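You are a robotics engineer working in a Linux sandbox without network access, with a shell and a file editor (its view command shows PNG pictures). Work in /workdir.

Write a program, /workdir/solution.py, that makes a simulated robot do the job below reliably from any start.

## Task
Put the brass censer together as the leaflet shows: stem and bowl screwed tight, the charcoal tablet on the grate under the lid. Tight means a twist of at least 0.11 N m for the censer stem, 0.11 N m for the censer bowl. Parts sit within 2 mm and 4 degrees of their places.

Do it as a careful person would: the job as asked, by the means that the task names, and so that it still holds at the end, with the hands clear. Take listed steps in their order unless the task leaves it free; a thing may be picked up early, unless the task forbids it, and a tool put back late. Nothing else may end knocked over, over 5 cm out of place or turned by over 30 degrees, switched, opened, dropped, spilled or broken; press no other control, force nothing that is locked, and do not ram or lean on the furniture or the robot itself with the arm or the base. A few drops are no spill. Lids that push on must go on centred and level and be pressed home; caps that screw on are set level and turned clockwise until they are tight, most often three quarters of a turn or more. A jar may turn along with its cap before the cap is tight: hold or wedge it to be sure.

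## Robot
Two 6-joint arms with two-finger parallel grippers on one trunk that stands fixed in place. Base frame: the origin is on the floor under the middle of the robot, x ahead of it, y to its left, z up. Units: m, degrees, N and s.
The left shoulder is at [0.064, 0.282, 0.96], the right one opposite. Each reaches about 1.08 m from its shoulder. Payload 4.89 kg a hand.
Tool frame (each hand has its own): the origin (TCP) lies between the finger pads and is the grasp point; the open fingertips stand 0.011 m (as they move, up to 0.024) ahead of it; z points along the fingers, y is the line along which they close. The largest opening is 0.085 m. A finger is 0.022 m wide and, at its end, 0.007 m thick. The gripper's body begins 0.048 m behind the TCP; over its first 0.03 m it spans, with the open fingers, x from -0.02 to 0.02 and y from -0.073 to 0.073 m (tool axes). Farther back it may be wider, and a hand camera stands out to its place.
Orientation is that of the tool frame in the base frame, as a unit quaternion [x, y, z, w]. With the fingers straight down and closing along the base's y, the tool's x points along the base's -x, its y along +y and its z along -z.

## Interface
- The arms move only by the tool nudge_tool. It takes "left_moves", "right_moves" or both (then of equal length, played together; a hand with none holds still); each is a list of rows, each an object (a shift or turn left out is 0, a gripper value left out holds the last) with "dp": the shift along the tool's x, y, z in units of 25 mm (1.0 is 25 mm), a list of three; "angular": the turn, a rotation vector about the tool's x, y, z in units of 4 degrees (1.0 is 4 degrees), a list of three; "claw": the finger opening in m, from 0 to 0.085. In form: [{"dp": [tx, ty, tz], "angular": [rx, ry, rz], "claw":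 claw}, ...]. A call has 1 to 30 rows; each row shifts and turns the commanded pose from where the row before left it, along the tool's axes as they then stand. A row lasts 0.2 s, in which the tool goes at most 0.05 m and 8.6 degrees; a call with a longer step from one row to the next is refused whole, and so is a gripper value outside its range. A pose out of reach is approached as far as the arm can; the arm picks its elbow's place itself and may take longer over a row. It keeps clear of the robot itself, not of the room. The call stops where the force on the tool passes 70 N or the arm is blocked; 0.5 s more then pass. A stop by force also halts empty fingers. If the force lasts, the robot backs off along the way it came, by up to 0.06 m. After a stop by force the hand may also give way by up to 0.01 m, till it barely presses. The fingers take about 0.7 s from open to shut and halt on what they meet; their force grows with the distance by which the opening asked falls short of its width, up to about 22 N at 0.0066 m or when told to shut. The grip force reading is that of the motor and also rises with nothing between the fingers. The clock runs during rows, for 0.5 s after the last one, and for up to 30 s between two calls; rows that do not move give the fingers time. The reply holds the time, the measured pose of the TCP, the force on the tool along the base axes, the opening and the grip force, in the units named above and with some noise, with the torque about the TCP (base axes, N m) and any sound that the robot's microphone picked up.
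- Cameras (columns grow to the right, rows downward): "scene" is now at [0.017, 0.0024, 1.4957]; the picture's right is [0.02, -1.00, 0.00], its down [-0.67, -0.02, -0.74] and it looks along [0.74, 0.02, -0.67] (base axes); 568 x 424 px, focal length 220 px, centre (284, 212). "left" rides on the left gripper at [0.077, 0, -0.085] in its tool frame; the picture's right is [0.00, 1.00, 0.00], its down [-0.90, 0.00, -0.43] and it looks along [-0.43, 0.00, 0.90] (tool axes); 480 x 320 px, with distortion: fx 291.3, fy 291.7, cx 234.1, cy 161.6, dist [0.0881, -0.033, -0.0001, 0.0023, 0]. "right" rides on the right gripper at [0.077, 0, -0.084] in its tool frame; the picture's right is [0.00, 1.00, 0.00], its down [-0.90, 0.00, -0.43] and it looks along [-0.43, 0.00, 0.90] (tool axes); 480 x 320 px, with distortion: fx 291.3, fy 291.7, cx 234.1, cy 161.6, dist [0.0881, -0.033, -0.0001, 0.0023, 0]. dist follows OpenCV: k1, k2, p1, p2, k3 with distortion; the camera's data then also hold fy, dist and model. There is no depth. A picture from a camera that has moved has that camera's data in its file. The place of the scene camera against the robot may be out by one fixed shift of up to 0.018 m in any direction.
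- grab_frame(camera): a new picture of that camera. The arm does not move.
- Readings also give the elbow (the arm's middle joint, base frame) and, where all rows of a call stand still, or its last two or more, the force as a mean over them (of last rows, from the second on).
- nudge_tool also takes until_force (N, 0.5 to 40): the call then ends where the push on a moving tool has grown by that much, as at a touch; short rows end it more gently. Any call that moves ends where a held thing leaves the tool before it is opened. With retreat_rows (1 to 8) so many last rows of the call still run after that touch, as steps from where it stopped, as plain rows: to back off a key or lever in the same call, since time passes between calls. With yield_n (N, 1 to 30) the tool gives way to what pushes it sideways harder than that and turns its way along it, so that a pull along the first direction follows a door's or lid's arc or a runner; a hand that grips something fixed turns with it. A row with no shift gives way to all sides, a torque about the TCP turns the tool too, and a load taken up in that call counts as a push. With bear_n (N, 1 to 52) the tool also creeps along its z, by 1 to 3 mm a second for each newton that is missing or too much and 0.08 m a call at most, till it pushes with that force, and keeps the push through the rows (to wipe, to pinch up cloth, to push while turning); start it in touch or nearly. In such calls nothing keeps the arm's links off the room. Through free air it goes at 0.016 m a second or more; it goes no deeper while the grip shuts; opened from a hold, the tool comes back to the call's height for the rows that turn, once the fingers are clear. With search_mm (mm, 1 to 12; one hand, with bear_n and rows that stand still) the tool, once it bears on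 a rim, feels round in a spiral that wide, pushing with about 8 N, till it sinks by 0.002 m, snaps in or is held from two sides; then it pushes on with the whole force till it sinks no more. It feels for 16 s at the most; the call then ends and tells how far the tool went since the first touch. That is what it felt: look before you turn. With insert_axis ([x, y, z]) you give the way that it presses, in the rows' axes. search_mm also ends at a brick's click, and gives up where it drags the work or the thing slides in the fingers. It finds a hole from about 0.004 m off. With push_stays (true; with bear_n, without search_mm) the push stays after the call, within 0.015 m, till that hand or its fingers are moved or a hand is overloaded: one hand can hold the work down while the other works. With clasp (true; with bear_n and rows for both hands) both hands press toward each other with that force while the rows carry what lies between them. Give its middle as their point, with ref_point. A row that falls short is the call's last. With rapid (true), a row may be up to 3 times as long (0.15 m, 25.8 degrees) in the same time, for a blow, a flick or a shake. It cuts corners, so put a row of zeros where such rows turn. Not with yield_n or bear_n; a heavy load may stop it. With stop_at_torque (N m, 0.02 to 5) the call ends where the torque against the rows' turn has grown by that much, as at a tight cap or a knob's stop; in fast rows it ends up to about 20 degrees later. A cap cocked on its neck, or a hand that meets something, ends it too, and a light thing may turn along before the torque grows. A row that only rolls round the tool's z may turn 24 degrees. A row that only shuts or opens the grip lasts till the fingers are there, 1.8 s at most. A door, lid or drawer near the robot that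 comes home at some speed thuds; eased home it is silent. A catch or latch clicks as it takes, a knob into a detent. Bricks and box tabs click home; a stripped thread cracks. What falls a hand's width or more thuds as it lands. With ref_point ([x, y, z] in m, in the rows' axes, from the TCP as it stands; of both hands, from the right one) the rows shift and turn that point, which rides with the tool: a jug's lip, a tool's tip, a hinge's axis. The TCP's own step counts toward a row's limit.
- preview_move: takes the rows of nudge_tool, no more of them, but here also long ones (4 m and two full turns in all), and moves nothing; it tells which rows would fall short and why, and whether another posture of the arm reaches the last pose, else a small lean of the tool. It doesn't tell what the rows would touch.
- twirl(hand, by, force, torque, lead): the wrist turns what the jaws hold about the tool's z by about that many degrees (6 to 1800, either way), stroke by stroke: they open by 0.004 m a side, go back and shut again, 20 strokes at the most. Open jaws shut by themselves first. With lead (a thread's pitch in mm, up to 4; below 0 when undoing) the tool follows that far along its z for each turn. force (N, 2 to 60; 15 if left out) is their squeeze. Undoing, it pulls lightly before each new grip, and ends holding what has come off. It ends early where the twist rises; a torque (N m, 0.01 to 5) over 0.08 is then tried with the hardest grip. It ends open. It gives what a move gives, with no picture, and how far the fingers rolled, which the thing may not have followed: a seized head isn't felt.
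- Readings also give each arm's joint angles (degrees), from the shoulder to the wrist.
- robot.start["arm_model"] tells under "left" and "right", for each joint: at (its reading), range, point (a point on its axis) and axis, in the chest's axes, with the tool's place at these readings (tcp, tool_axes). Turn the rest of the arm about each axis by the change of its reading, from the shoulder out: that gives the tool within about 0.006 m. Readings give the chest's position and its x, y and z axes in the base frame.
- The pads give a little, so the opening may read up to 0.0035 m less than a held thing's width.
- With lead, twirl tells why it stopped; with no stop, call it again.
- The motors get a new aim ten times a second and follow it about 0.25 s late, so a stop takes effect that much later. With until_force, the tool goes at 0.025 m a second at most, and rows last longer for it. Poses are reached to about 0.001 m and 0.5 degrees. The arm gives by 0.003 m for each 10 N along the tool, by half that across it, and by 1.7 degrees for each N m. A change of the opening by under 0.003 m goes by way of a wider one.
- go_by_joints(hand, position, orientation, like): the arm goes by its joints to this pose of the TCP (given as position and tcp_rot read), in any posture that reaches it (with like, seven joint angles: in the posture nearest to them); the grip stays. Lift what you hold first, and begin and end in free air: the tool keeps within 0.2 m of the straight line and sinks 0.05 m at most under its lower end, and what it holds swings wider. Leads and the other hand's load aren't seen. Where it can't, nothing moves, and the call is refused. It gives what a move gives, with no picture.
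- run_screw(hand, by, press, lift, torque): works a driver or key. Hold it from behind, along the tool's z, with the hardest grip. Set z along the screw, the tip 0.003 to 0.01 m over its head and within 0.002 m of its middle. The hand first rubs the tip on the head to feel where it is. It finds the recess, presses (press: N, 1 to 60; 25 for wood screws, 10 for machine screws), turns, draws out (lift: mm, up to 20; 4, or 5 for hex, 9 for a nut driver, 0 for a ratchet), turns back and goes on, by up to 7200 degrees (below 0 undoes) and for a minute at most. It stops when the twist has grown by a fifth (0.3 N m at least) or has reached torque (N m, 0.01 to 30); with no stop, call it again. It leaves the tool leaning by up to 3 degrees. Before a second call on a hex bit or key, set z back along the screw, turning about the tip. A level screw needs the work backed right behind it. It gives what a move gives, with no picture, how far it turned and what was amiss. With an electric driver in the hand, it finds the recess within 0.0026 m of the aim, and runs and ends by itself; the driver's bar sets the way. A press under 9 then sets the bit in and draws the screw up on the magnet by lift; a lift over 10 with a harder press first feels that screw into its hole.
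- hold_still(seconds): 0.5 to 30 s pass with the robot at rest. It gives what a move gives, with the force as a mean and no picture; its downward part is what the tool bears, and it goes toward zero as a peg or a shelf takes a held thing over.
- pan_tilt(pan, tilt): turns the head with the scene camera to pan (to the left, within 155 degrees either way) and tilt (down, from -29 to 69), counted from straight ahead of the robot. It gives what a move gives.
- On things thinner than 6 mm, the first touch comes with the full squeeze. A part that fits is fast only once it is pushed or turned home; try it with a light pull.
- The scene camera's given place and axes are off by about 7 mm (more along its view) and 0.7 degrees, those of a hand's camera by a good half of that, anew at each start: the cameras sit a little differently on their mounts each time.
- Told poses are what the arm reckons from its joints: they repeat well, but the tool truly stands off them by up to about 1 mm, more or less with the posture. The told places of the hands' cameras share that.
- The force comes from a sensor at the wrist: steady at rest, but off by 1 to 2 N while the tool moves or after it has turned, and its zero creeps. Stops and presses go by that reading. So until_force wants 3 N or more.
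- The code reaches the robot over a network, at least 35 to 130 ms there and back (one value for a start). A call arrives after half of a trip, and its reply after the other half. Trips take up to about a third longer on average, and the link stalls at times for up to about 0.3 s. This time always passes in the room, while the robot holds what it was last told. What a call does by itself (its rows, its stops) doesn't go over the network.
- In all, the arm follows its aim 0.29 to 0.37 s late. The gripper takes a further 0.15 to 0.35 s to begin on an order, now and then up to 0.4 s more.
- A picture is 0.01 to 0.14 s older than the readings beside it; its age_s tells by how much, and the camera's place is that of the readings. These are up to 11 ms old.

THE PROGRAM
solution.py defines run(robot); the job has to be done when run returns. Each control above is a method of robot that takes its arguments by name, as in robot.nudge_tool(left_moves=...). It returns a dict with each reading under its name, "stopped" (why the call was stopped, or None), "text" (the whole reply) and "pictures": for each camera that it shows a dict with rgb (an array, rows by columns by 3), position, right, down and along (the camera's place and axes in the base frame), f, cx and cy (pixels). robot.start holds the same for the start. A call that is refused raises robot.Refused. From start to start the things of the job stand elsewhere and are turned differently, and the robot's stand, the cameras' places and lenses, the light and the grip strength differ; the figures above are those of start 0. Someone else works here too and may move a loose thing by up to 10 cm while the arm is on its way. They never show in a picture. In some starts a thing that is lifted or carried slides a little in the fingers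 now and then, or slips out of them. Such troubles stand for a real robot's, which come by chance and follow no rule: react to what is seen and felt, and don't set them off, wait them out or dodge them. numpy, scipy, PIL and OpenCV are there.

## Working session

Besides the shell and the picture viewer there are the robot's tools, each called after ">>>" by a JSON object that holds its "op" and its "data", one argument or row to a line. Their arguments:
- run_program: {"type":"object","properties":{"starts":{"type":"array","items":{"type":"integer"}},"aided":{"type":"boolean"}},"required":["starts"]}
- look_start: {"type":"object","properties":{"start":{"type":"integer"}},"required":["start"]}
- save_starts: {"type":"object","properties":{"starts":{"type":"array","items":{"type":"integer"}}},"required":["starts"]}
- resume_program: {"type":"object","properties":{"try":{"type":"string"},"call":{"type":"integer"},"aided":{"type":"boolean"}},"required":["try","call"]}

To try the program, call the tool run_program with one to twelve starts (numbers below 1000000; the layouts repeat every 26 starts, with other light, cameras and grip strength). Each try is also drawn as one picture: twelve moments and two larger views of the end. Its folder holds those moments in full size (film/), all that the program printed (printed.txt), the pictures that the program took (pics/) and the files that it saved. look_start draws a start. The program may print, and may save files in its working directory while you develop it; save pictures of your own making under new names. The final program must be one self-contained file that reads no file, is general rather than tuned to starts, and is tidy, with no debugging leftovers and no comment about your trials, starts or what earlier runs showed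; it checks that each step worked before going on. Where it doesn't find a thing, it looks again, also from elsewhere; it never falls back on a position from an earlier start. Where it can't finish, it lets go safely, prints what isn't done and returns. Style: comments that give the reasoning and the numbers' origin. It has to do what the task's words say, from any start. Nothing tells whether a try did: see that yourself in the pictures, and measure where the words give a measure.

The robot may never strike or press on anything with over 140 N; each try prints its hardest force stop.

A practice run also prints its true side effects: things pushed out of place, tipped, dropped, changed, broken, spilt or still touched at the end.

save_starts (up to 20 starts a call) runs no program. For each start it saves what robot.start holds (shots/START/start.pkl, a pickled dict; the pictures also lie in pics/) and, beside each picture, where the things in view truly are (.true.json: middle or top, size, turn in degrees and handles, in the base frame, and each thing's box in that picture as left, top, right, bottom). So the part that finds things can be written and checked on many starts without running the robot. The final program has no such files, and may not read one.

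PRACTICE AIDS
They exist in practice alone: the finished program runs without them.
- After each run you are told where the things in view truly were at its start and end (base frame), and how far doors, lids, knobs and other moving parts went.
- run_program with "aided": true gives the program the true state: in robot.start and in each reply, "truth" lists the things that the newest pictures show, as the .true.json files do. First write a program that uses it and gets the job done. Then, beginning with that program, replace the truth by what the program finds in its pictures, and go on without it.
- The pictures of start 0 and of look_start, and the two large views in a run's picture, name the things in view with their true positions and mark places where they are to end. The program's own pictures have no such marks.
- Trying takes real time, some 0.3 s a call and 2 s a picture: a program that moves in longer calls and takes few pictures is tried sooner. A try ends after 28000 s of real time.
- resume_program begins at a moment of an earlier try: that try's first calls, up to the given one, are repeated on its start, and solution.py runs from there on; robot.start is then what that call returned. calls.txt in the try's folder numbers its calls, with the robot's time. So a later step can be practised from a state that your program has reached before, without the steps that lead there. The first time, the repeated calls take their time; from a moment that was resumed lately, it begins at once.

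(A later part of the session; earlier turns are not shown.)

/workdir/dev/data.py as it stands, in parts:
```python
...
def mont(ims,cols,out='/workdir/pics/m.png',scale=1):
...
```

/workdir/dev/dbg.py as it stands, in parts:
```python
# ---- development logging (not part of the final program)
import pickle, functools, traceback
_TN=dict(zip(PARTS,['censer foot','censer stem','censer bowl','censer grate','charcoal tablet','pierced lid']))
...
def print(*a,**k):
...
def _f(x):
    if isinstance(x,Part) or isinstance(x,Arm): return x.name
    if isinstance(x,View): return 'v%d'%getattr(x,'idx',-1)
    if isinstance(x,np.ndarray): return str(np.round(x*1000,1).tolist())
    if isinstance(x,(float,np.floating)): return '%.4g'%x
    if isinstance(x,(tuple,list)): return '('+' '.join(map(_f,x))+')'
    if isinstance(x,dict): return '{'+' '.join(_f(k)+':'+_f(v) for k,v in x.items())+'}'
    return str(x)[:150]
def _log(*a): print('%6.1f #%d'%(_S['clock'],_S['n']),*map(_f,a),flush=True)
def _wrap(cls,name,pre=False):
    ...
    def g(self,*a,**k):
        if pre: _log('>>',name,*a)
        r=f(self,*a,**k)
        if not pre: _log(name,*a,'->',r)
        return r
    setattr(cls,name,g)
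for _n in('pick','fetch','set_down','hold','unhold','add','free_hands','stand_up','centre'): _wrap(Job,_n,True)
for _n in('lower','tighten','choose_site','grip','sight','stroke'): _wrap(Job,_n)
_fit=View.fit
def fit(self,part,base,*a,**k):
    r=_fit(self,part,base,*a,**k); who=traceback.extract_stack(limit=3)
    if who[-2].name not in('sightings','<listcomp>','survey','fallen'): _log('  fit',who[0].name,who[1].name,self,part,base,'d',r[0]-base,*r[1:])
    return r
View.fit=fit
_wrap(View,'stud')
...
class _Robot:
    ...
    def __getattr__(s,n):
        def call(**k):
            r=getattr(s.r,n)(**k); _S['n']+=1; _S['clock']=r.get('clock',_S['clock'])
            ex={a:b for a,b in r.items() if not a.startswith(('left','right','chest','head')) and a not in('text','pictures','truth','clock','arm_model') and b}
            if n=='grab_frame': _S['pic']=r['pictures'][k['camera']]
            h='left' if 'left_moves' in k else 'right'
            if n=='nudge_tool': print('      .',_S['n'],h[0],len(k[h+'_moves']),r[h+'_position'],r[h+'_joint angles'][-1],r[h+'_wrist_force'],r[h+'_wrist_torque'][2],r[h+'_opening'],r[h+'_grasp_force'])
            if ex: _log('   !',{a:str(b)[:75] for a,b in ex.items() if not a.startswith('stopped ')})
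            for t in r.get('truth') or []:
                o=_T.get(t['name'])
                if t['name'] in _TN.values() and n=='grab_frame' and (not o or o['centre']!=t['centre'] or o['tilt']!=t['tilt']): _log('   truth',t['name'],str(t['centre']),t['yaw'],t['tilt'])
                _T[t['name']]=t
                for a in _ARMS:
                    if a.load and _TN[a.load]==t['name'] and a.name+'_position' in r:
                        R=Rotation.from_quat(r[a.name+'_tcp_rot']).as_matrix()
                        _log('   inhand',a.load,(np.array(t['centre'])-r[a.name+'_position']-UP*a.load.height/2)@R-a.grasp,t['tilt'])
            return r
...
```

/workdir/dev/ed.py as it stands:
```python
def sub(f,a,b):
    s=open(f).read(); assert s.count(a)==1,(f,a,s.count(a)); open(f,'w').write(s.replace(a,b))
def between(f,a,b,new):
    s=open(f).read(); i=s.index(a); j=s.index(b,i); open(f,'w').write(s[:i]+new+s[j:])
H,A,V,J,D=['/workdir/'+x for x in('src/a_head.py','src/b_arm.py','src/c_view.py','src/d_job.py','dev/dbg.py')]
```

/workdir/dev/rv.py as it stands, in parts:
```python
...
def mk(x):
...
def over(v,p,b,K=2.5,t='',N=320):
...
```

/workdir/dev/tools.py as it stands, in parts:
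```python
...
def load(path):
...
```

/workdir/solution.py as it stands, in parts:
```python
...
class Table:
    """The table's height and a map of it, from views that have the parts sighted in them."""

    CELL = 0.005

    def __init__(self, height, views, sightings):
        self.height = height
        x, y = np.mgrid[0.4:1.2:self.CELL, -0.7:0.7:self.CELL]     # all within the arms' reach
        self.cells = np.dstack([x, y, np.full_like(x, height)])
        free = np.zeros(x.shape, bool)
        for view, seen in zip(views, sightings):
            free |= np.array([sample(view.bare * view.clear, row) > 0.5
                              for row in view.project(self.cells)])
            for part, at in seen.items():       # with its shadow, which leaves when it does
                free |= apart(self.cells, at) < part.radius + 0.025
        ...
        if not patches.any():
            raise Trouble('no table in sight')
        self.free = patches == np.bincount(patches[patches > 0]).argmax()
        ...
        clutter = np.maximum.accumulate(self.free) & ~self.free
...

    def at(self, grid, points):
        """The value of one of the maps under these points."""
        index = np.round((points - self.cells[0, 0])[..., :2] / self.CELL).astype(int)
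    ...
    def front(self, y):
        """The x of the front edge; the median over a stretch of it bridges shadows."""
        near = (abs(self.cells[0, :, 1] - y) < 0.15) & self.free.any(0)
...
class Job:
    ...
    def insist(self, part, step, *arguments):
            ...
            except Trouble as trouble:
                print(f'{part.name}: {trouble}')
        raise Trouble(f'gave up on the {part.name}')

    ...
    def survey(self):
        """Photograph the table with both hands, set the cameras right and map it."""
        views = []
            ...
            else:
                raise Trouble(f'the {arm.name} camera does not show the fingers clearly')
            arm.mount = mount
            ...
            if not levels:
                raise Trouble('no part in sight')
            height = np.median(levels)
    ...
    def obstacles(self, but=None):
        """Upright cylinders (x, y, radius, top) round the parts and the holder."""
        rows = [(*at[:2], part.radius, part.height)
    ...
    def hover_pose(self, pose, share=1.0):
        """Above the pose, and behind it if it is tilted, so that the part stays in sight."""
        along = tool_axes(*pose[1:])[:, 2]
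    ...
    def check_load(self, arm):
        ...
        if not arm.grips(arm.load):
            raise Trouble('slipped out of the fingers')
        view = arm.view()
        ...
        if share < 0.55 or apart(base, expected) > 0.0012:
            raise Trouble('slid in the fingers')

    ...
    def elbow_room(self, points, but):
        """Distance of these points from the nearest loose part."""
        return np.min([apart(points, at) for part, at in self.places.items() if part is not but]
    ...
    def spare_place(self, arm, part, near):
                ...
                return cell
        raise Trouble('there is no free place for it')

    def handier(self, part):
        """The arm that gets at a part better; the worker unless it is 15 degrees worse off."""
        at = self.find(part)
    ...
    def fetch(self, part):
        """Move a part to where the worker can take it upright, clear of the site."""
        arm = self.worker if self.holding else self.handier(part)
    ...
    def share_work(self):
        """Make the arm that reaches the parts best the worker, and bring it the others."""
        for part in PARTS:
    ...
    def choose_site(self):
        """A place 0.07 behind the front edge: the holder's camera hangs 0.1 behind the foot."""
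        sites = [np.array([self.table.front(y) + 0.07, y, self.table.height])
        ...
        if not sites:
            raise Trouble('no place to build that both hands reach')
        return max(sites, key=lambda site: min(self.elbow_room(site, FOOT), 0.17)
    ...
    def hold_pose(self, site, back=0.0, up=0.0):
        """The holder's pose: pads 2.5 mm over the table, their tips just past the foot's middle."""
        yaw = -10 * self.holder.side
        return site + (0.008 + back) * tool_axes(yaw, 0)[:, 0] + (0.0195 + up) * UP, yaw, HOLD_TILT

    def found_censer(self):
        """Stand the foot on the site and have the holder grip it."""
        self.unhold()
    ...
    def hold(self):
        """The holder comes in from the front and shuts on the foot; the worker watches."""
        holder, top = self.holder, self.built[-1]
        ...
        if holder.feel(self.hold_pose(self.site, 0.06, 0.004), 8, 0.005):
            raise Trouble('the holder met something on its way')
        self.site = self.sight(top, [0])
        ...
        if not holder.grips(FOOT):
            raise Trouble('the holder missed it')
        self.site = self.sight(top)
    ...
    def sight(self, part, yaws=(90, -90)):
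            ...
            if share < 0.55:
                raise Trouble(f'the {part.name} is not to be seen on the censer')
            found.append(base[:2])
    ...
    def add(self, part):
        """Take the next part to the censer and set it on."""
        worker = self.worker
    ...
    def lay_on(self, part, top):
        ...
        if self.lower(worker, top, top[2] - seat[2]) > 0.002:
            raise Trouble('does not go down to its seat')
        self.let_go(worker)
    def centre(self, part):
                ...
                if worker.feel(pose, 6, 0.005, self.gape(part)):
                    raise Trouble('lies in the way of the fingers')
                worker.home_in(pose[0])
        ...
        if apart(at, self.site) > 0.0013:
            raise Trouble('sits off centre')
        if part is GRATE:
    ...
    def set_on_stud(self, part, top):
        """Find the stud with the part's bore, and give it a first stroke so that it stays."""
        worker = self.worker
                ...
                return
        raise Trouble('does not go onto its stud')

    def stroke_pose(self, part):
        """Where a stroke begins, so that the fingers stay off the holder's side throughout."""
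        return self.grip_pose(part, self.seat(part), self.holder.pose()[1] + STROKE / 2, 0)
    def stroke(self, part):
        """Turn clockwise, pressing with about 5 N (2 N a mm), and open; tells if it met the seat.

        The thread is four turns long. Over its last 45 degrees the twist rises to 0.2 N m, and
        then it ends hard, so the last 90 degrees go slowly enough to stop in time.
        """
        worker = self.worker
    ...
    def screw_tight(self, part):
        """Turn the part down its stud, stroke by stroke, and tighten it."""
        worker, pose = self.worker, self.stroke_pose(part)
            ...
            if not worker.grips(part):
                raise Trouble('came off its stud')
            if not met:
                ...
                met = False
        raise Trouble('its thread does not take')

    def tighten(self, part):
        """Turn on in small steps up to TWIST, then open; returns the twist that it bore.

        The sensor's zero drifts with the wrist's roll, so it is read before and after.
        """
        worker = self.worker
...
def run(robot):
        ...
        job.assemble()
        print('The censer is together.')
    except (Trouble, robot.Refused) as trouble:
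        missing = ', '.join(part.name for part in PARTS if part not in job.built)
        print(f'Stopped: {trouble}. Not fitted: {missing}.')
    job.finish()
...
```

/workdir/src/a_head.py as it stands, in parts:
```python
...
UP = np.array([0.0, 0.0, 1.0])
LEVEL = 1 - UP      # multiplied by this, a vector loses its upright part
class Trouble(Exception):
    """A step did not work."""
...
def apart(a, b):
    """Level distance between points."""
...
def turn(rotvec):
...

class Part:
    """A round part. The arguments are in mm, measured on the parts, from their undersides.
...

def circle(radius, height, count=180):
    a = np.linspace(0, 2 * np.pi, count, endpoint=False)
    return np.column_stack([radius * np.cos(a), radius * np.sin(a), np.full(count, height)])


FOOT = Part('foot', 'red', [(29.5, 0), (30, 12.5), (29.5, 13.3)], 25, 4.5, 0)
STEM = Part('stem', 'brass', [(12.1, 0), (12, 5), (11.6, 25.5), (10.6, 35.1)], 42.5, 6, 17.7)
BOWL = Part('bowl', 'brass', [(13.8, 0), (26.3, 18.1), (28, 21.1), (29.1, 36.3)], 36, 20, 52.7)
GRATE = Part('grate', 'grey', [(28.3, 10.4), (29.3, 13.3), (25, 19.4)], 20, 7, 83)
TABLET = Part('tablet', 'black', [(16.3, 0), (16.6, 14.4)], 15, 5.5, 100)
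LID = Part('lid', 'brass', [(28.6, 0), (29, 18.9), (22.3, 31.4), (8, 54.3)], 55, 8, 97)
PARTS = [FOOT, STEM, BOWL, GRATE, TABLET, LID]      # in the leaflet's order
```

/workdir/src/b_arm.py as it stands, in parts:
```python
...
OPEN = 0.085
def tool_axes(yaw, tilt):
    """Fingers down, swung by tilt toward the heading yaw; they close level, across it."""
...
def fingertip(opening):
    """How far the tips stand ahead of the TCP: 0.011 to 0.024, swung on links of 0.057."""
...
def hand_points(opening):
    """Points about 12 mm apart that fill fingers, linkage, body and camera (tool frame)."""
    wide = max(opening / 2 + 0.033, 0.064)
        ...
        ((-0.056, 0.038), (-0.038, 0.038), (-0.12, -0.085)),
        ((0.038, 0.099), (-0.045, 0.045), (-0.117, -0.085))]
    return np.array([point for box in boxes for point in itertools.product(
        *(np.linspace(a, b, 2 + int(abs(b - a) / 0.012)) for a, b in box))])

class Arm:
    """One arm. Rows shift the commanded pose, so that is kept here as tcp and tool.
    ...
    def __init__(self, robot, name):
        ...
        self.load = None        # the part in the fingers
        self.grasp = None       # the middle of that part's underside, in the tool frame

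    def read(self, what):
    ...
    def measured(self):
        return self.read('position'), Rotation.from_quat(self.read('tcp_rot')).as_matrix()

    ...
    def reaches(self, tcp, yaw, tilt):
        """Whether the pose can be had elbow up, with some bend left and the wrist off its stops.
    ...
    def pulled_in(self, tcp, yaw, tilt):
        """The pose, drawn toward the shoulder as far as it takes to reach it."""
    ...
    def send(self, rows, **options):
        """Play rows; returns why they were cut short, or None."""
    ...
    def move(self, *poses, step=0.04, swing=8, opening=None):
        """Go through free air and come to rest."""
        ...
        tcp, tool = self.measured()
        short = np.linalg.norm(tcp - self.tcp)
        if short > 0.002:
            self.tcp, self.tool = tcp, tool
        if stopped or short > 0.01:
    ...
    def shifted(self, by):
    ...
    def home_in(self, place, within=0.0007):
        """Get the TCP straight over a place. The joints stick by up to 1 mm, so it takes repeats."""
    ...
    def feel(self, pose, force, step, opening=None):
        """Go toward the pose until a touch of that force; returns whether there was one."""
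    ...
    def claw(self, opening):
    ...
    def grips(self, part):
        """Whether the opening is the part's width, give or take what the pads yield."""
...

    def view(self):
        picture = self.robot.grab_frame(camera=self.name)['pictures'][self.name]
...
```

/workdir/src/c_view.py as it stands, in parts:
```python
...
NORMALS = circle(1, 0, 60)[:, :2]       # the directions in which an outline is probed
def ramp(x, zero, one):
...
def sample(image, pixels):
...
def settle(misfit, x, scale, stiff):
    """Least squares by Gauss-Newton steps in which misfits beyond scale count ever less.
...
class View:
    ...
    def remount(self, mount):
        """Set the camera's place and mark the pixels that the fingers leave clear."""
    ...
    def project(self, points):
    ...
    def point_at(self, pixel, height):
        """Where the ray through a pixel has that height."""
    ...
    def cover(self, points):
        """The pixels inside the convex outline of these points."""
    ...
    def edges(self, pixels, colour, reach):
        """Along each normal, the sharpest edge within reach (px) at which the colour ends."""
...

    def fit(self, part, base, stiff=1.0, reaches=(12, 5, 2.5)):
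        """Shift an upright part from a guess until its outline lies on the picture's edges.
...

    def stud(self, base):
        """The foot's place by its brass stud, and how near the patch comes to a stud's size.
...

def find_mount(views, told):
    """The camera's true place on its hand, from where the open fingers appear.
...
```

```bash
cd /workdir; for s in 4 8; do echo == $s; grep -B7 -A5 'left the tool; the commanded pose is now the measured one$' runs/021_start$s/log.txt | cut -c1-125; done; tail -22 runs/021_start8/log.txt | cut -c1-120
```

```text
== 4
  38.7 #22 grip right bowl [691.9, 87.1, 742.1] -> True
      . 23 r 3 [0.6923, 0.0869, 0.8012] 0.1 [-0.1, -0.1, -1.0] -0.03 0.0576 20.7
  40.0 #23    inhand bowl [-1.0, -0.2, 1.6] 0
  40.0 #23 >> set_down right [890.0, -180.0, 739.6]
      . 24 r 20 [0.7735, -0.0223, 0.8621] -0.7 [-0.5, -0.2, 0.0] -0.01 0.0 16.8
  42.6 #24    ! {stopped:stopped in row 10 (right hand): the held thing left the tool; the commanded}
  42.6 #24    inhand bowl [32.9, 113.3, 82.9] 0
bowl: the right arm did not arrive: stopped in row 10 (right hand): the held thing left the tool; the commanded pose is now t
  42.6 #24 >> free_hands
      . 25 r 3 [0.7724, -0.0211, 0.9412] -0.6 [-0.1, -0.3, 0.1] 0.0 0.0848 0.1
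  44.0 #26 >> fetch bowl
  44.0 #26 >> pick right bowl
      . 27 r 13 [0.701, 0.0737, 0.8461] -29.7 [0.3, 1.3, 0.1] -0.02 0.0748 0.0
== 8
      . 38 r 3 [0.8185, 0.0804, 0.7837] 0.4 [-0.2, 0.0, -1.0] -0.03 0.0588 21.9
  73.6 #38    inhand foot [-0.0, 0.8, 0.3] 0
  73.6 #38 choose_site -> [680.0, 190.0, 739.9]
  73.6 #38 >> set_down right [680.0, 190.0, 739.9]
      . 39 r 11 [0.7431, 0.1391, 0.7819] -0.3 [0.3, -1.1, -1.5] -0.02 0.0256 2.1
  75.6 #39    ! {stopped:stopped in row 7 (right hand): the held thing left the tool; the commanded }
  75.6 #39    inhand foot [-0.5, 10.2, 18.5] 0
foot: the right arm did not arrive: stopped in row 7 (right hand): the held thing left the tool; the commanded pose is now th
  75.6 #39 >> free_hands
      . 40 r 3 [0.743, 0.1394, 0.8633] -0.1 [0.0, 0.3, -0.7] -0.01 0.0853 0.0
  77.0 #41 >> unhold
  77.0 #41 >> pick right foot
      . 42 r 7 [0.7428, 0.1398, 0.8304] 0.4 [-0.1, -0.1, 0.4] 0.0 0.076 0.1
--
      . 267 r 1 [0.8932, -0.1243, 0.7683] -0.3 [0.0, 0.3, -0.6] -0.01 0.0575 21.6
 530.5 #267 grip right lid [892.7, -124.3, 740.7] -> True
      . 268 r 3 [0.8934, -0.1241, 0.788] -0.3 [0.5, 0.8, -1.9] -0.03 0.0575 21.4
 531.9 #268    inhand lid [0.3, 0.2, 0.9] 0
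      . 269 r 21 [0.7363, 0.108, 0.8975] -0.1 [0.0, 0.8, -0.9] 0.01 0.0 18.0
 535.8 #269    ! {stopped:stopped in row 17 (right hand): the held thing left the tool; the commanded heard:thud}
 535.8 #269    inhand lid [-12.1, -138.3, 130.4] 0
lid: the right arm did not arrive: stopped in row 17 (right hand): the held thing left the tool; the commanded pose is now th
 535.8 #269 >> free_hands
      . 270 r 3 [0.7374, 0.1065, 0.9779] -0.1 [0.1, -0.3, -0.6] -0.02 0.0853 0.0
 537.3 #271    truth censer grate [0.679, 0.19, 0.833] -127 0
 537.3 #271 >> add lid
 537.3 #271 >> pick right lid
      . 272 r 14 [0.8147, -0.0084, 0.8345] -0.4 [-0.3, 0.2, -0.2] 0.0 0.0743 0.0
 541.7 #273   fit g pick v41 lid [813.7, -7.2, 740.6] d [0.0, 0.0, -0.1] 0.95
      . 274 r 15 [0.8146, -0.0075, 0.7681] -0.3 [0.2, -0.4, 0.0] 0.0 0.0743 0.0
 545.7 #275   fit g grip v42 lid [813.7, -7.2, 740.5] d [0.2, 0.1, 0.0] 0.975
      . 276 r 2 [0.8145, -0.0066, 0.7685] -0.3 [0.1, 0.2, -0.4] 0.0 0.0743 0.1
      . 277 r 2 [0.8141, -0.0075, 0.7685] -0.3 [0.3, -0.4, -0.5] -0.01 0.0743 0.0
      . 278 r 1 [0.8141, -0.0074, 0.7684] -0.3 [0.4, -0.1, 0.0] -0.01 0.0575 21.7
 550.1 #278 grip right lid [813.7, -7.2, 740.5] -> True
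      . 279 r 3 [0.8147, -0.0068, 0.7986] -0.3 [-4.7, -2.7, 23.5] 0.06 0.0244 0.5
 552.0 #279    inhand lid [-0.7, 0.2, 31.2] 0
lid: the right arm did not arrive: out of reach
 552.0 #279 >> free_hands
      . 280 r 3 [0.8148, -0.0066, 0.8684] -0.2 [0.0, 0.0, -0.7] -0.02 0.0853 0.0
lid: the right arm did not arrive: out of reach
Stopped: gave up on the lid. Not fitted: lid.
 554.0 #280 >> unhold
      . 281 l 1 [0.6723, 0.1917, 0.7587] -1.2 [-0.2, -0.5, -1.1] 0.04 0.0853 0.1
      . 282 l 8 [0.6129, 0.2025, 0.7637] -1.3 [0.3, 0.1, -1.5] -0.04 0.0853 0.1
      . 283 r 20 [0.4482, -0.4488, 1.0503] -24.3 [-1.0, 0.3, -0.2] -0.01 0.0853 0.1
      . 284 l 8 [0.5824, 0.2073, 0.8891] -1.4 [1.0, -0.2, -0.8] -0.02 0.0853 0.1
      . 285 l 13 [0.4492, 0.449, 1.0512] -24.6 [1.7, 0.0, 1.2] 0.1 0.0853 0.2
 568.3 #285 END
```

```bash
cd /workdir; grep -A12 '37.8 #21 >> set_down' runs/021_start13/log.txt | cut -c1-125; cat > dev/ih.py <<'E'
import sys,glob,re,numpy as np
for f in sorted(glob.glob(f'/workdir/runs/{sys.argv[1]}_*/log.txt')):
    prev=None; out=[]; n=0
    for l in open(f):
        if ' grip ' in l and 'True' in l: prev=None; n+=1
        m=re.search(r'#(\d+)\s+inhand (\w+) (\[.*\]) (\d+)',l)
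        if m:
            v=np.array(eval(m[3])); t=int(m[4])
            if (np.linalg.norm(v)>3.2 if prev is None else np.linalg.norm(v-prev[0])>2.2) or t-(prev[1] if prev else 0)>0: out.append(f'#{m[1]} {m[2]} {m[3]} t{t}')
            prev=v,t
    print(f.split('/')[-2],n,*out,sep=' | ')
E
python dev/ih.py 021; for k in 'check_load' 'lower.*0\.0035' 'tighten' 'stud \['; do echo "-- $k"; grep -h "$k" runs/021_*/log.txt | sed -E 's/^.*check_load v[0-9]+ (\w+) .* d (.*)/\1 \2/; s/.*lower.*->//; s/.*tighten//; s/.*stud.*\] //' | tr '\n' ';' | tr -d ' ' ; echo; done
```

```text
  37.8 #21 >> set_down right [680.0, 110.0, 737.7]
      . 22 r 17 [0.68, 0.1108, 0.7778] 0.3 [-0.7, -0.7, 0.7] 0.04 0.0573 30.0
  42.0 #22    inhand foot [-0.4, -0.3, 4.3] 0
      . 23 r 4 [0.6801, 0.1109, 0.7691] 0.3 [0.0, 0.0, 0.7] 0.01 0.0573 30.5
  43.5 #23    ! {stopped:stopped in row 4 (right hand): the force on the tool changed by as much as }
  43.5 #23    inhand foot [-0.2, -0.3, 3.6] 0
  43.5 #23 lower right [680.0, 110.0, 737.7] -> 0.006415
      . 24 r 1 [0.6801, 0.1109, 0.7691] 0.3 [-0.5, 0.0, 0.0] 0.01 0.076 0.0
  44.8 #24    inhand foot [-0.2, -0.3, 4.6] 0
      . 25 r 6 [0.6802, 0.1111, 0.8343] 0.3 [-0.1, -0.4, -0.4] -0.02 0.076 0.1
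  46.8 #26 >> hold
      . 27 r 22 [0.4504, -0.4491, 1.049] -24.3 [0.9, 0.7, -0.8] -0.05 0.076 0.1
      . 28 l 22 [0.5972, 0.1242, 0.8864] 3.4 [1.6, -0.4, -0.9] -0.03 0.0851 0.0
021_start0 | 9 | #54 foot [0.3, 1.2, 1.3] t1 | #185 bowl [-1.3, 0.8, 1.4] t1
021_start1 | 8
021_start13 | 1 | #22 foot [-0.4, -0.3, 4.3] t0
021_start14 | 6
021_start15 | 1 | #23 stem [1.6, -1.0, 20.1] t0 | #30 stem [1.6, 0.2, 20.1] t1
021_start2 | 0
021_start3 | 10 | #78 foot [0.2, 0.4, 0.5] t1 | #92 foot [0.3, -0.3, 0.3] t1
021_start4 | 8 | #24 bowl [32.9, 113.3, 82.9] t0 | #36 bowl [-1.0, 0.3, 1.3] t1 | #152 bowl [-0.2, -0.0, 0.5] t1 | #252 tablet [-0.3, 0.2, 0.9] t1
021_start5 | 0
021_start6 | 9
021_start7 | 0
021_start8 | 9 | #39 foot [-0.5, 10.2, 18.5] t0 | #49 foot [-0.2, -0.1, 0.0] t1 | #170 bowl [1.8, 0.1, 0.9] t0 | #269 lid [-12.1, -138.3, 130.4] t0 | #279 lid [-0.7, 0.2, 31.2] t0
-- check_load
stem[-0.1,-0.2,-0.0]0.92;bowl[-0.1,0.2,0.0]0.881;grate[-0.0,0.1,-0.0]0.9286;tablet[0.2,-0.1,0.0]0.625;lid[-0.2,0.1,-0.0]1;stem[-0.2,0.1,0.0]0.8936;bowl[0.0,0.1,0.0]0.875;grate[0.1,-0.0,-0.0]0.9535;tablet[0.1,-0.0,0.0]0.7805;lid[-0.1,0.1,0.0]1;stem[0.0,-0.1,-0.0]0.9574;bowl[0.2,0.1,-0.0]0.881;grate[0.2,0.1,-0.0]0.6842;tablet[0.1,0.0,0.0]0.7955;lid[0.1,0.1,-0.0]0.9032;stem[0.1,0.1,0.0]0.9556;bowl[0.1,-0.0,-0.0]0.881;grate[0.1,-0.2,-0.0]0.8372;tablet[-0.2,-0.1,-0.0]0.814;lid[-0.1,-0.2,0.0]0.9318;stem[-0.0,-0.0,-0.0]0.913;bowl[0.0,-0.3,0.0]0.9048;grate[-0.0,0.5,-0.0]0.75;tablet[0.3,0.0,0.0]0.7333;lid[0.0,-0.1,-0.0]0.8333;stem[0.1,-0.2,0.0]0.9778;bowl[0.2,0.2,-0.0]0.9048;grate[-0.0,-0.0,-0.0]1;tablet[-0.2,-0.0,0.0]0.7727;lid[0.2,0.1,-0.0]0.96;stem[-0.1,-0.1,-0.0]0.8958;bowl[0.0,-0.0,-0.0]0.878;grate[-0.3,0.3,-0.0]0.7381;tablet[-0.0,0.0,0.0]0.7045;
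-- lower.*0\.0035
0.00371;0.001313;0.0004984;0.0004169;0.0001992;0.001001;0.0006788;0.0006067;0.000679;0.0007916;0.0003933;0.0007091;0.0002856;0.0004958;0.0006759;
-- tighten
stem->0.19;bowl->0.17;stem->0.18;bowl->0.17;stem->0.2;bowl->0.18;stem->0.2;bowl->0.22;stem->0.18;bowl->0.16;stem->0.19;bowl->0.21;stem->0.19;bowl->0.17;
-- stud \[
0.8204);0.7872);0.8519);0.8022);0.8342);0.7433);0);0.7842);0.7836);0.798);0.7627);0.8296);0.7258);0.7974);0.8488);0.8401);0.8338);0.8116);0.7262);0.7633);0.8067);0.8296);
```

```bash
cd /workdir; ls runs/013_start17/pics/*.png | tail -8; grep -h 'fit g sight' runs/021_*/log.txt | sed -E 's/.*sight v[0-9]+ (\w+) .* d (.*)/\1 \2/' | paste - - | tr -d ',' | sort | awk '{print $1,$2,$3,$4,$5,$7,$8,$9,$10}' | cut -c1-64 | paste - -; grep -h 'fit g grip.*foot' runs/021_start{0,1,3,4,6,8,14}/log.txt | sed 's/.* d //' | tr '\n' ';'; grep -c 'sight tablet' runs/021_*/log.txt | tr '\n' ' ' | sed 's/runs.021_//g;s/.log.txt//g'; cd dev; python - <<'E'
from data import *
import glob
F=sorted(glob.glob('/workdir/runs/013_start17/pics/*.png'))[-6:]
mont([cv2.imread(f)[:,:,::-1] for f in F],3,scale=.8)
E
```

```text
runs/013_start17/pics/496_left.png
runs/013_start17/pics/497_scene.png
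runs/013_start17/pics/510_left.png
runs/013_start17/pics/526_left.png
runs/013_start17/pics/532_left.png
runs/013_start17/pics/556_left.png
runs/013_start17/pics/560_left.png
runs/013_start17/pics/564_right.png
bowl [-0.4 0.1 0.3] 0.9833 [-0.3 0.3 0.1] 0.9833	bowl [0.1 0.5 -0.0] 0.9333 [-0.6 0.1 0.4] 1
bowl [0.2 0.1 -0.1] 0.9667 [-0.0 -0.1 0.0] 1	bowl [0.2 0.2 -0.1] 0.9667 [-0.3 0.5 -0.2] 1
bowl [0.2 0.5 0.4] 0.9833 [-0.4 0.1 0.6] 0.95	bowl [0.4 -0.2 0.3] 0.8167 [0.1 0.6 0.2] 1
bowl [0.6 0.4 0.2] 0.9 [0.2 0.0 -0.1] 0.95	grate [-0.3 -0.5 0.1] 0.8667 [-0.5 -0.6 -0.3] 0.8667
grate [-0.4 -0.8 0.2] 0.9167 [-1.1 -0.5 -0.0] 0.9667	grate [-0.7 -0.2 -0.2] 0.8833 [-0.6 -0.3 -0.7] 0.8
grate [-0.7 0.2 0.8] 0.9333 [-0.5 0.3 0.5] 0.8833	grate [-0.8 0.4 1.2] 0.9333 [-0.0 -0.1 0.7] 0.8667
grate [-0.9 -0.2 0.7] 0.9333 [-0.4 0.6 0.3] 0.9	grate [-1.0 0.5 1.0] 0.9 [-0.6 0.3 0.5] 0.8833
lid [-0.2 -0.1 -0.2] 0.95 [0.0 0.5 -0.6] 0.9333	lid [-0.2 0.2 0.2] 0.9167 [0.2 0.7 0.0] 0.9667
lid [-0.4 -0.4 -0.1] 1 [-0.2 0.2 0.0] 0.9833	lid [-0.8 0.1 -0.4] 0.8667 [-0.3 0.4 -0.5] 0.9667
lid [0.3 -0.2 -0.1] 0.8833 [0.1 1.0 -0.0] 0.9167	lid [0.4 0.4 -0.0] 0.8667 [0.1 0.5 -0.0] 0.9167
stem [-0.0 0.0 1.7] 0.9167 [-0.3 -0.2 1.2] 0.95	stem [-0.2 0.6 1.5] 0.8833 [0.3 -1.5 1.4] 0.7167
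stem [-0.3 0.3 1.4] 0.9 [1.2 -1.2 1.1] 0.85	stem [-0.4 0.2 1.0] 0.9667 [-0.0 -1.2 1.1] 0.9
stem [-0.4 0.3 1.5] 0.9667 [0.9 -1.9 1.3] 0.8167	stem [-0.6 -0.4 1.2] 0.95 [-0.2 -0.2 0.7] 0.8833
stem [0.2 -0.6 1.9] 0.8833 [-0.0 0.5 1.2] 0.95	tablet [-0.1 -0.5 -0.8] 0.8333 [0.6 -0.5 -0.0] 0.7167
tablet [-0.2 0.3 0.2] 0.7667 [0.4 0.7 -0.1] 0.8333	tablet [-0.3 0.1 -0.6] 0.7667 [-0.4 0.4 -0.5] 0.8167
tablet [-0.6 0.0 -0.5] 0.7833 [-0.5 0.3 -0.4] 0.75	tablet [0.1 -0.5 -0.1] 0.6 [0.0 0.6 0.0] 0.7667
tablet [0.1 -0.7 0.2] 0.6167 [0.4 0.4 0.1] 0.75	tablet [0.8 -0.6 0.1] 0.6667 [0.6 0.4 -0.0] 0.8
[-0.0, 0.3, 0.0] 0.7833;[0.5, -0.0, 0.0] 0.8167;[0.5, 0.0, 0.0] 0.8667;[-0.1, 0.0, 0.0] 0.7167;[-0.2, 0.1, -0.0] 0.8667;[-0.0, -0.4, 0.0] 0.75;[0.5, -0.0, 0.0] 0.8833;[0.4, 0.4, 0.0] 0.9167;[0.6, 0.2, 0.0] 0.9167;start0:1 start1:1 start13:0 start14:1 start15:0 start2:0 start3:1 start4:1 start5:0 start6:1 start7:0 start8:1 
```

View /workdir/pics/m.png

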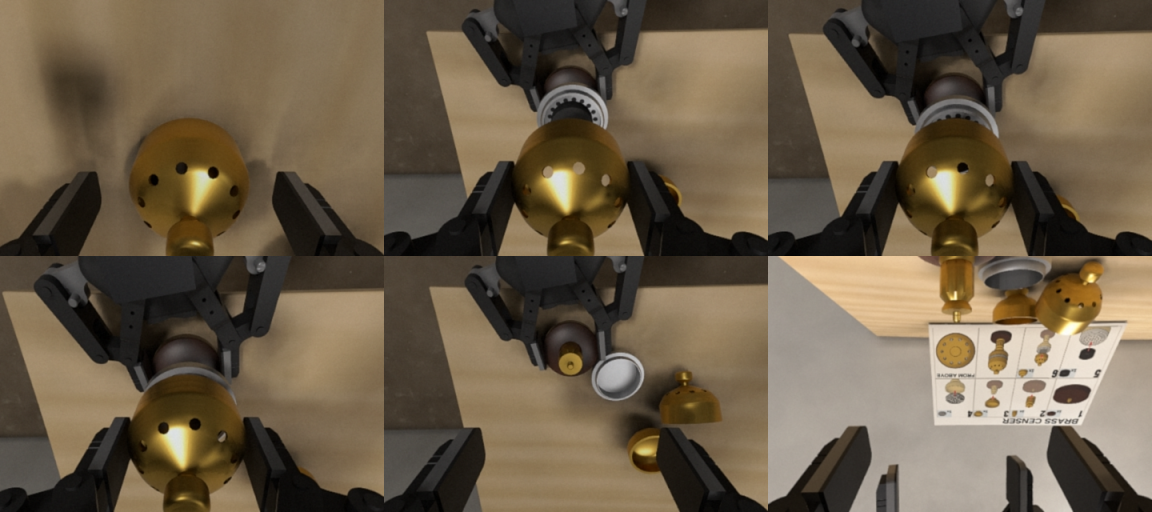

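```bash
cd /workdir; cp -r src dev/src_021; cd dev; python - <<'E'
from ed import *
s=open(H).read(); i=s.index('class Part:')
open(H,'w').write(s[:i]+'''def circle(radius, height, count=180):
    a = np.linspace(0, 2 * np.pi, count, endpoint=False)
    return np.column_stack([radius * np.cos(a), radius * np.sin(a), np.full(count, height)])


class Part:
    """A round part. Lengths are given in mm, as measured on the parts, from their undersides.

    profile: (radius, height) of the circles that can form its outline
    height:  over all, with stud or knob
    low:     how far down the pads reach: over the widest band, yet clear of what is below
    seat:    height of its underside over the table in the finished censer
    leans:   how far its axis is from upright when it lies on another face of its profile
    """

    def __init__(self, name, colour, profile, height, low, seat, leans):
        self.name, self.colour, self.leans = name, colour, leans
        self.height, self.low, self.seat = height / 1000, low / 1000, seat / 1000
        self.radius = max(r for r, _ in profile) / 1000
        self.points = np.concatenate([circle(r / 1000, z / 1000) for r, z in profile])

    def gape(self, spare=0.008):
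        """An opening with little to spare on each side, for the neighbours' sake."""
        return 2 * (self.radius + spare)


FOOT = Part('foot', 'red', [(29.5, 0), (30, 12.5), (29.5, 13.3)], 25, 4.5, 0, [])
STEM = Part('stem', 'brass', [(12.1, 0), (12, 5), (11.6, 25.5), (10.6, 35.1), (2.5, 42.5)],
            42.5, 6, 17.7, [91])
BOWL = Part('bowl', 'brass', [(13.8, 0), (26.3, 18.1), (28, 21.1), (29.1, 36.3)],
            36, 20, 52.7, [56, 180])
GRATE = Part('grate', 'grey', [(28.3, 10.4), (29.3, 13.3), (25, 19.4)], 20, 7, 83, [180])
TABLET = Part('tablet', 'black', [(16.3, 0), (16.6, 14.4)], 15, 5.5, 100, [90])
LID = Part('lid', 'brass', [(28.6, 0), (29, 18.9), (22.3, 31.4), (8, 54.3)], 55, 8, 97, [121])
PARTS = [FOOT, STEM, BOWL, GRATE, TABLET, LID]      # in the leaflet's order
SCREWED = [STEM, BOWL]


class Body:
    """A part at rest, with its axis leaning from upright toward a heading.

    base lies level with its lowest point, under its waist: the middle of the gripped band.
    """

    def __init__(self, part, base, lean=0, heading=0):
        self.part, self.base, self.lean, self.heading = part, base, lean, heading
        # The grate has the same outline both ways up.
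        spin = Rotation.from_euler('ZY', [heading, lean * (part is not GRATE)], degrees=True)
        waist = (part.low + 0.18 * part.height) * UP
        points = spin.apply(part.points - waist)
        up = -points[:, 2].min() if lean and part is not GRATE else waist[2]
        self.points = base + points + up * UP
        self.middle = base + spin.apply(0.45 * part.height * UP - waist) + up * UP
        self.low = max(up - 0.012, 0.0035) if lean else part.low

    def cylinder(self):
        """The upright cylinder round it: x, y, radius and top."""
        top = max(self.points[:, 2].max(), self.base[2] + self.part.height * (not self.lean))
        return *self.base[:2], apart(self.points, self.base).max(), top


''')
# ---- view
between(V,"    def fit(self","    def stud(",'''    def fit(self, body, stiff=1.0, reaches=(12, 5, 2.5)):
        """Shift and swivel a body from a guess until its outline lies on the picture's edges.

        stiff (px of misfit per mm) ties the height to the guess; the size in the picture
        decides the rest. Returns the body and the share of its outline in sight that has an
        edge within 1.5 px.
        """
        def moved(points, change):
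            swivel = turn(np.radians(change[3]) * UP)
            return (points - body.base) @ swivel.T + body.base + change[:3] / 1000

        def misfit(change):
            return ((self.project(moved(rim, change)) - edge) * NORMALS).sum(1)[found]

        change = np.zeros(4)        # mm along x, y and z, and degrees of heading
        for reach in reaches:
            pixels = self.project(moved(body.points, change))
            outermost = (pixels @ NORMALS.T).argmax(0)
            rim = body.points[outermost]
            edge, found = self.edges(pixels[outermost], body.part.colour, reach)
            if found.mean() < 0.3:
                return body, 0.0
            change = settle(misfit, change, reach / 4, [0, 0, stiff, 0.1 if body.lean % 180 else 9])
        in_sight = (sample(self.clear, pixels[outermost]) > 0.5) | found
        share = (abs(misfit(change)) < 1.5).sum() / in_sight.sum()
        return Body(body.part, moved(body.base, change), body.lean, body.heading + change[3]), share

''')
between(V,"    def stud(","def find_mount",'''    def stud(self, foot):
        """The foot, placed by its brass stud, and how near the patch comes to a stud's width.

        The stud has its middle 21.3 mm over the table and shows about 45 mm2, blur included.
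        """
        middle = foot.base + 0.0213 * UP
        brass = self.extents['brass'] * self.cover(middle + circle(0.012, 0))
        if brass.max() < 0.5:
            return foot, 0.0
        width = np.sqrt(brass.sum() / 45e-6) * np.linalg.norm(middle - self.eye) / self.lens[0, 0]
        stud = self.point_at(ndimage.center_of_mass(ramp(brass, 0.3, 0.7))[::-1], middle[2])
        return Body(FOOT, foot.base + stud - middle), min(width, 1 / width)

    def likeness(self, body, share):
        """How well a fitted body explains the picture: near 1 if it is there, else far less."""
        part, inside = body.part, self.cover(body.points)
        core = ndimage.binary_erosion(inside, iterations=2)
        around = ndimage.binary_dilation(inside, iterations=8) & ~inside
        # The leaflet's drawings have paper round them, the real parts wood.
        if sample(self.clear, self.project(body.points)).mean() < 0.95 or not core.any() \\
                or self.colours[part.colour][core].mean() < 0.35 or self.wood[around].mean() < 0.3:
            return 0.0
        if part is LID and not body.lean:
            # From above, lid and bowl have one outline. The lid's ten holes give a ripple of
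            # 0.05 or more round their ring, the bowl's reflections less than 0.03.
            light = sample(self.light, self.project(body.base + circle(0.021, 0.032)))
            return share + min(3 * (abs(np.fft.rfft(light)[10]) / len(light) - 0.035), 0.2)
        if part is GRATE:
            # Only its top shows holes. They speckle it by 0.1 or more, the grain by 0.03.
            rings = np.array([circle(r, 0.017) for r in (0.009, 0.012, 0.015)])
            light = sample(self.light, self.project(body.base + rings))
            speckle = np.mean(abs(light - ndimage.median_filter(light, (1, 31), mode='wrap')))
            return share - 0.02 * ((speckle > 0.04) == bool(body.lean))
        return share

    def guesses(self, level, parts, fallen):
        """Bodies that could be what makes the patches of their colour."""
        for colour in {part.colour for part in parts}:
            patch = ndimage.binary_propagation(self.colours[colour] > 0.5,
                                               mask=self.extents[colour] > 0.4)
            patch = ndimage.binary_fill_holes(patch & (self.clear > 0))
            depth = cv2.GaussianBlur(ndimage.distance_transform_edt(patch), (0, 0), 1)
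            middles = np.argwhere((depth > 2.5) & (depth == ndimage.maximum_filter(depth, 15)))
            for (row, column), part in itertools.product(middles, parts):
                middle = self.point_at((column, row), level + 0.45 * part.height)
                distance = np.linalg.norm(middle - self.eye)
                size = depth[row, column] * distance / self.lens[0, 0] / part.radius
                if part.colour != colour or distance > 0.65 or not 0.3 < size < 1.7:
                    continue
                for lean in [0] + part.leans * (part in fallen):
                    for heading in range(0, 360, 30) if lean % 180 else [0]:
                        inner = Body(part, np.zeros(3), lean, heading).middle
                        base = self.point_at((column, row), level + inner[2]) - inner
                        yield Body(part, base, lean, heading)

    def sightings(self, level, parts=PARTS, fallen=()):
        """The parts in plain sight that stand at that level, or lie there if they may have fallen."""
        candidates = []
        for guess in self.guesses(level, parts, fallen):
            body, share = self.fit(guess)
            if share > 0.6:
                # A wrong shape often fits only at a wrong height.
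                off = abs(body.base[2] - level) / np.linalg.norm(body.base - self.eye)
                candidates.append((self.likeness(body, share) - 4 * max(off - 0.02, 0), body))
        found, taken = {}, []
        for likeness, body in sorted(candidates, key=lambda c: -c[0]):
            if likeness > 0.65 and all(apart(body.middle, other.middle) > 0.8 * (
                    body.part.radius + other.part.radius) for other in taken):
                taken.append(body)
                found.setdefault(body.part, body)
        return found


''')
# ---- arm
sub(A,'''    """Points about 12 mm apart that fill fingers, linkage, body and camera (tool frame)."""''','''    """Points that fill fingers, linkage, body, camera and wrist, in the tool frame."""''')
sub(A,"""        ((0.038, 0.099), (-0.045, 0.045), (-0.117, -0.085))]
    return np.array([point for box in boxes for point in itertools.product(
        *(np.linspace(a, b, 2 + int(abs(b - a) / 0.012)) for a, b in box))])""","""        ((0.038, 0.099), (-0.045, 0.045), (-0.117, -0.085)),
        ((-0.05, 0.05), (-0.05, 0.05), (-0.3, -0.14))]
    return np.array([point for box in boxes for point in itertools.product(
        *(np.linspace(a, b, min(2 + int(abs(b - a) / 0.012), 7)) for a, b in box))])""")
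sub(A,"""        self.grasp = None       # the middle of that part's underside, in the tool frame
""","""        self.grasp = None       # its base, in the tool frame
        self.cargo = None       # points on it, in the tool frame
""")
sub(A,"""        short = np.linalg.norm(tcp - self.tcp)
        if short > 0.002:
""","""        short = np.linalg.norm(tcp - self.tcp)
        if short > 0.002 and np.linalg.norm(self.read('wrist_force')) < 12:     # not just bent
""")
sub(A,'''    def view(self):''','''    def shut(self, part):
        """Squeeze a part. 10 mm short of its width is full force; more would wedge a slipping lid."""
        self.claw(part.gape(-0.0055))
        return self.grips(part)

    def view(self):''')
E
cat > ../src/d_job.py <<'E'
# ------------------------------------------------------------------------------- the table

class Table:
    """The table's height and a map of it, from views that have the parts sighted in them."""

    CELL = 0.005

    def __init__(self, height, views, sightings):
        self.height = height
        x, y = np.mgrid[0.4:1.2:self.CELL, -0.7:0.7:self.CELL]     # all within the arms' reach
        self.cells = np.dstack([x, y, np.full_like(x, height)])
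        free = np.zeros(x.shape, bool)
        for view, seen in zip(views, sightings):
            free |= np.array([sample(view.bare * view.clear, row) > 0.5
                              for row in view.project(self.cells)])
            for part, body in seen.items():     # with its shadow, which leaves when it does
                free |= apart(self.cells, body.base) < part.radius + 0.025
        patches, _ = ndimage.label(ndimage.binary_opening(ndimage.median_filter(free, 5),
                                                          np.ones((5, 5))))
        if not patches.any():
            raise Trouble('no table in sight')
        self.free = patches == np.bincount(patches[patches > 0]).argmax()
        self.room = ndimage.distance_transform_edt(self.free) * self.CELL
        # What has free table before it is clutter, such as the leaflet; the rest is off the edge.
        clutter = np.maximum.accumulate(self.free) & ~self.free
        clutter = ndimage.binary_opening(clutter, np.ones((3, 3)))
        self.from_clutter = ndimage.distance_transform_edt(~clutter) * self.CELL

    def at(self, grid, points):
        """The value of one of the maps under these points."""
        index = np.round((points[..., :2] - self.cells[0, 0, :2]) / self.CELL).astype(int)
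        index = np.clip(index, 0, np.array(grid.shape) - 1)
        return grid[index[..., 0], index[..., 1]]

    def under(self, point, height=0.0):
        return np.append(point[:2], self.height + height)

    def front(self, y):
        """The x of the front edge; the median over a stretch of it bridges shadows."""
        near = (abs(self.cells[0, :, 1] - y) < 0.15) & self.free.any(0)
        return np.median(self.cells[self.free.argmax(0)[near], 0, 0]) if near.any() else 0.0


# ---------------------------------------------------------------------- handling loose parts

HOVER = 0.065       # over the gripping height: the fingertips then clear the tallest part
TILTS = 0, 10, 20, 30, 38, 45       # beyond 45 the hand's camera would meet the table
TRIES = 6


class Bench:
    """The two arms and what is on the table: finds, picks up, carries and sets down parts."""

    def __init__(self, robot):
        self.arms = [Arm(robot, 'left'), Arm(robot, 'right')]
        self.worker, self.holder = self.arms
        self.table = None
        self.loose = {}         # the body of each loose part, as it was last seen
        self.dropped = set()    # the parts that have slipped, and so may lie anyhow
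        self.built = []         # the parts of the censer so far
        self.site = None        # a point on the censer's axis
        self.holding = False    # whether the holder is down at the foot

    def seat(self, part):
        """The part as it sits in the censer."""
        return Body(part, self.table.under(self.site, part.seat))

    # ---- looking

    def survey(self):
        """Photograph the table with both hands, set the cameras right and map it."""
        views = []
        self.park(self.holder)
        for arm in self.arms:
            own = []
            for x, y, tilt in ((0.56, 0.2, 0), (0.76, 0.2, 0), (0.82, 0.15, 20),
                               (0.76, 0.05, 0), (0.66, -0.05, 0)):
                arm.move((np.array([x, y * arm.side, 1.05]), 0, tilt), opening=OPEN)
                own.append(arm.view())
                mount = find_mount(own, arm.mount) if len(own) >= 3 else None
                if mount is not None:
                    break
            else:
                raise Trouble(f'the {arm.name} camera does not show the fingers clearly')
            arm.mount = mount
            for view in own:
                view.remount(mount)
            views += own
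            self.park(arm)
        # A usual table's height is near enough to find the parts; their sizes then correct it.
        height = 0.75
        for _ in range(2):
            sightings = [view.sightings(height) for view in views]
            levels = [view.fit(body, stiff=0.01)[0].base[2] for view, seen in zip(views, sightings)
                      for part, body in seen.items() if part.radius > 0.02]
            if not levels:
                raise Trouble('no part in sight')
            height = np.median(levels)
        self.table = Table(height, views, sightings)
        for part in PARTS:
            seen = [each[part] for each in sightings if part in each]
            if seen:        # the sighting that agrees best with the others
                self.loose[part] = min(seen, key=lambda a: sum(apart(a.base, b.base) for b in seen))

    def look(self, arm):
        """Take a picture and note the loose parts in it."""
        view = arm.view()
        seen = {part: body for part, body in view.sightings(
            self.table.height, PARTS[len(self.built):], self.dropped).items()
            if not self.built or apart(body.middle, self.site) > 0.03
            and not self.hidden_by_censer(view, body)}
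        if self.built:      # a part that slipped over the censer may have stayed on top of it
            for part in self.dropped.intersection(PARTS[len(self.built):][:1]) - set(seen):
                body = view.sightings(self.seat(part).base[2] + 0.004, [part]).get(part)
                if body and apart(body.base, self.site) < 0.025:
                    seen[part] = body
        self.loose = {part: old for part, old in self.loose.items()
                      if all(apart(old.base, new.base) > 0.02 for new in seen.values())} | seen
        return view

    def hidden_by_censer(self, view, body):
        """Whether the censer is in the line of sight, so that what was seen is a part of it."""
        sight = np.linspace(body.middle, view.eye, 100)
        return any(gaps(sight, np.array([self.seat(part).cylinder()])).min() < 0
                   for part in self.built)

    def find(self, part):
        """The body of a loose part. If its place is not known, search the table from above."""
        if part in self.loose:
            return self.loose[part]
        for arm in self.worker, self.holder:
            if arm is self.holder:
                self.unhold()
            spots = [(x, y, tilt) for x, tilt in ((0.6, 0), (0.72, 0), (0.82, 15))
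                     for y in (-0.2, -0.04, 0.12, 0.28)]
            poses = [arm.pulled_in(self.table.under((x, y), 0.22), 0, tilt) for x, y, tilt in spots]
            if self.built:      # and close up from two sides, as the censer hides what is near it
                poses += [arm.pulled_in(self.table.under(self.site, 0.2), yaw, 0) for yaw in (90, -90)]
            while poses:
                poses.sort(key=lambda pose: -apart(pose[0], arm.tcp))
                self.travel(arm, poses.pop(), OPEN)
                self.look(arm)
                if part in self.loose:
                    return self.loose[part]
        raise Trouble('not found on the table')

    # ---- keeping clear of things

    def obstacles(self, but=None):
        """Upright cylinders (x, y, radius, top) round the parts and the holder."""
        bodies = [body for part, body in self.loose.items() if part is not but]
        rows = [body.cylinder() for body in bodies + [self.seat(part) for part in self.built]]
        if self.holding:        # fingers, linkage, body and wrist, by their distance from the TCP
            for back, radius, top in ((0.01, 0.05, 0.04), (0.06, 0.07, 0.07), (0.12, 0.05, 0.115),
                                      (0.18, 0.05, 0.13), (0.25, 0.07, 0.19)):
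                x, y, _ = self.holder.tcp - back * self.holder.tool[:, 2]
                rows.append((x, y, radius, self.table.height + top))
        return np.array(rows).reshape(-1, 4)

    def park(self, arm):
        pose = np.array([0.45, 0.45 * arm.side, 1.05]), 0, 0
        if np.linalg.norm(arm.tcp - pose[0]) > 0.01:
            arm.move(arm.pulled_in(*arm.shifted(UP * max(1.0 - arm.tcp[2], 0))), pose)

    def detour(self, part, start, goal):
        """A point to carry a part by, such that it would fall on free table if it slipped.

        A stretch over other things or near the table's edge counts sixfold.
        """
        ways = np.vstack([(start + goal) / 2, self.table.cells[::6, ::6].reshape(-1, 3)])
        cost = np.zeros(len(ways))
        for end in start, goal:
            track = np.linspace(end, ways, 30)
            room = np.minimum(gaps(track * LEVEL, self.obstacles()).min(-1, initial=1),
                              self.table.at(self.table.room, track) - 0.02)
            cost += apart(end, ways) * np.mean(1 + 5 * (room < part.radius + 0.01), 0)
        cost[1:] += 0.01 + (self.table.at(self.table.from_clutter, ways[1:]) < 0.13)
        return ways[cost.argmin()]

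    def travel(self, arm, goal, opening=None):
        """Go up, across and down to the goal, 12 mm clear of everything; a load stays low."""
        if not self.holding:        # nothing else keeps the two hands apart
            self.park(self.holder if arm is self.worker else self.worker)
        shape, obstacles = hand_points(opening or arm.read('opening')), self.obstacles()
        a, b = np.hstack(arm.pose()), np.hstack(goal)
        corners, floor = [a, b], max(a[2], b[2])
        if arm.load:
            via = self.detour(arm.load, a[:3], b[:3])
            share = (apart(a, via) + 1e-6) / (apart(a, via) + apart(via, b) + 2e-6)
            corners.insert(1, np.append(via[:2], (a + share * (b - a))[2:]))
            shape, floor = np.vstack([shape, arm.cargo]), min(a[2], b[2])
        stages = [arm.pulled_in(np.append(stage[:2], floor), *stage[3:])
                  for p, q in zip(corners, corners[1:]) for stage in np.linspace(
                      p, q, int(max(apart(p, q) / 0.025, np.linalg.norm((q - p)[3:]) / 8)) + 2)]
        lifts = []
        for tcp, yaw, tilt in stages:
            points = tcp + shape @ tool_axes(yaw, tilt).T
            ground = np.where(gaps(points * LEVEL, obstacles) < 0.012, obstacles[:, 3], 0)
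            lifts.append(max(0, *ground.max(1, initial=self.table.height) + 0.012 - points[:, 2]))
        way = [arm.pulled_in(tcp + lift * UP, yaw, tilt)
               for (tcp, yaw, tilt), lift in zip(stages, ndimage.maximum_filter1d(lifts, 3))]
        # The corners are given twice, as the arm cuts them otherwise.
        arm.move(way[0], *way, way[-1], goal, step=0.03, opening=opening)

    # ---- picking up

    def choose_grip(self, arm, body, tilts=TILTS, yaws=None):
        """The best way for this arm's fingers round the body: (cost, yaw, tilt).

        Tilting gains reach. The cost counts degrees of tilt, 4 for each mm that the hand's
        clearance falls short of 15 mm, and a little for a wound wrist.
        """
        shape, obstacles = hand_points(body.part.gape()), self.obstacles(but=body.part)
        obstacles = obstacles[apart(obstacles, body.base) > 0.005]
        heading = arm.heading(body.base)
        winds = range(-150, 151, 15) if yaws is None else (np.array(yaws) - heading + 180) % 360 - 180
        best = np.inf, 0, 0
        for tilt, wound in itertools.product(tilts, sorted(winds, key=abs)):
            cost = abs(tilt) + abs(wound) / 20
            pose = grip_pose(body, heading + wound, tilt)
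            if cost < best[0] and arm.reaches(*pose) and arm.reaches(*hover_pose(pose)):
                points = np.vstack([hover_pose(pose, share)[0] + shape @ tool_axes(*pose[1:]).T
                                    for share in (0, 0.5)])
                room = min(self.table.at(self.table.from_clutter, points).min(),
                           gaps(points, obstacles).min(initial=1))
                best = min(best, (cost + 4000 * max(0.015 - room, 0), *pose[1:]))
        return best

    def handier(self, part):
        """The arm that gets at a part better; the worker unless it is 15 degrees worse off."""
        body = self.find(part)
        return min(self.arms, key=lambda arm: self.choose_grip(arm, body)[0]
                   + 15 * (arm is self.holder))

    def approach(self, arm, part, tilts=TILTS):
        """Hover over a loose part and measure it. Someone may move it meanwhile, so look again."""
        for _ in range(TRIES):
            known = self.find(part)
            cost, yaw, tilt = self.choose_grip(arm, known, tilts)
            if cost == np.inf:
                raise Trouble(f'out of the {arm.name} arm\'s reach')
            self.travel(arm, hover_pose(grip_pose(known, yaw, tilt)), part.gape())
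            del self.loose[part]
            view = self.look(arm)
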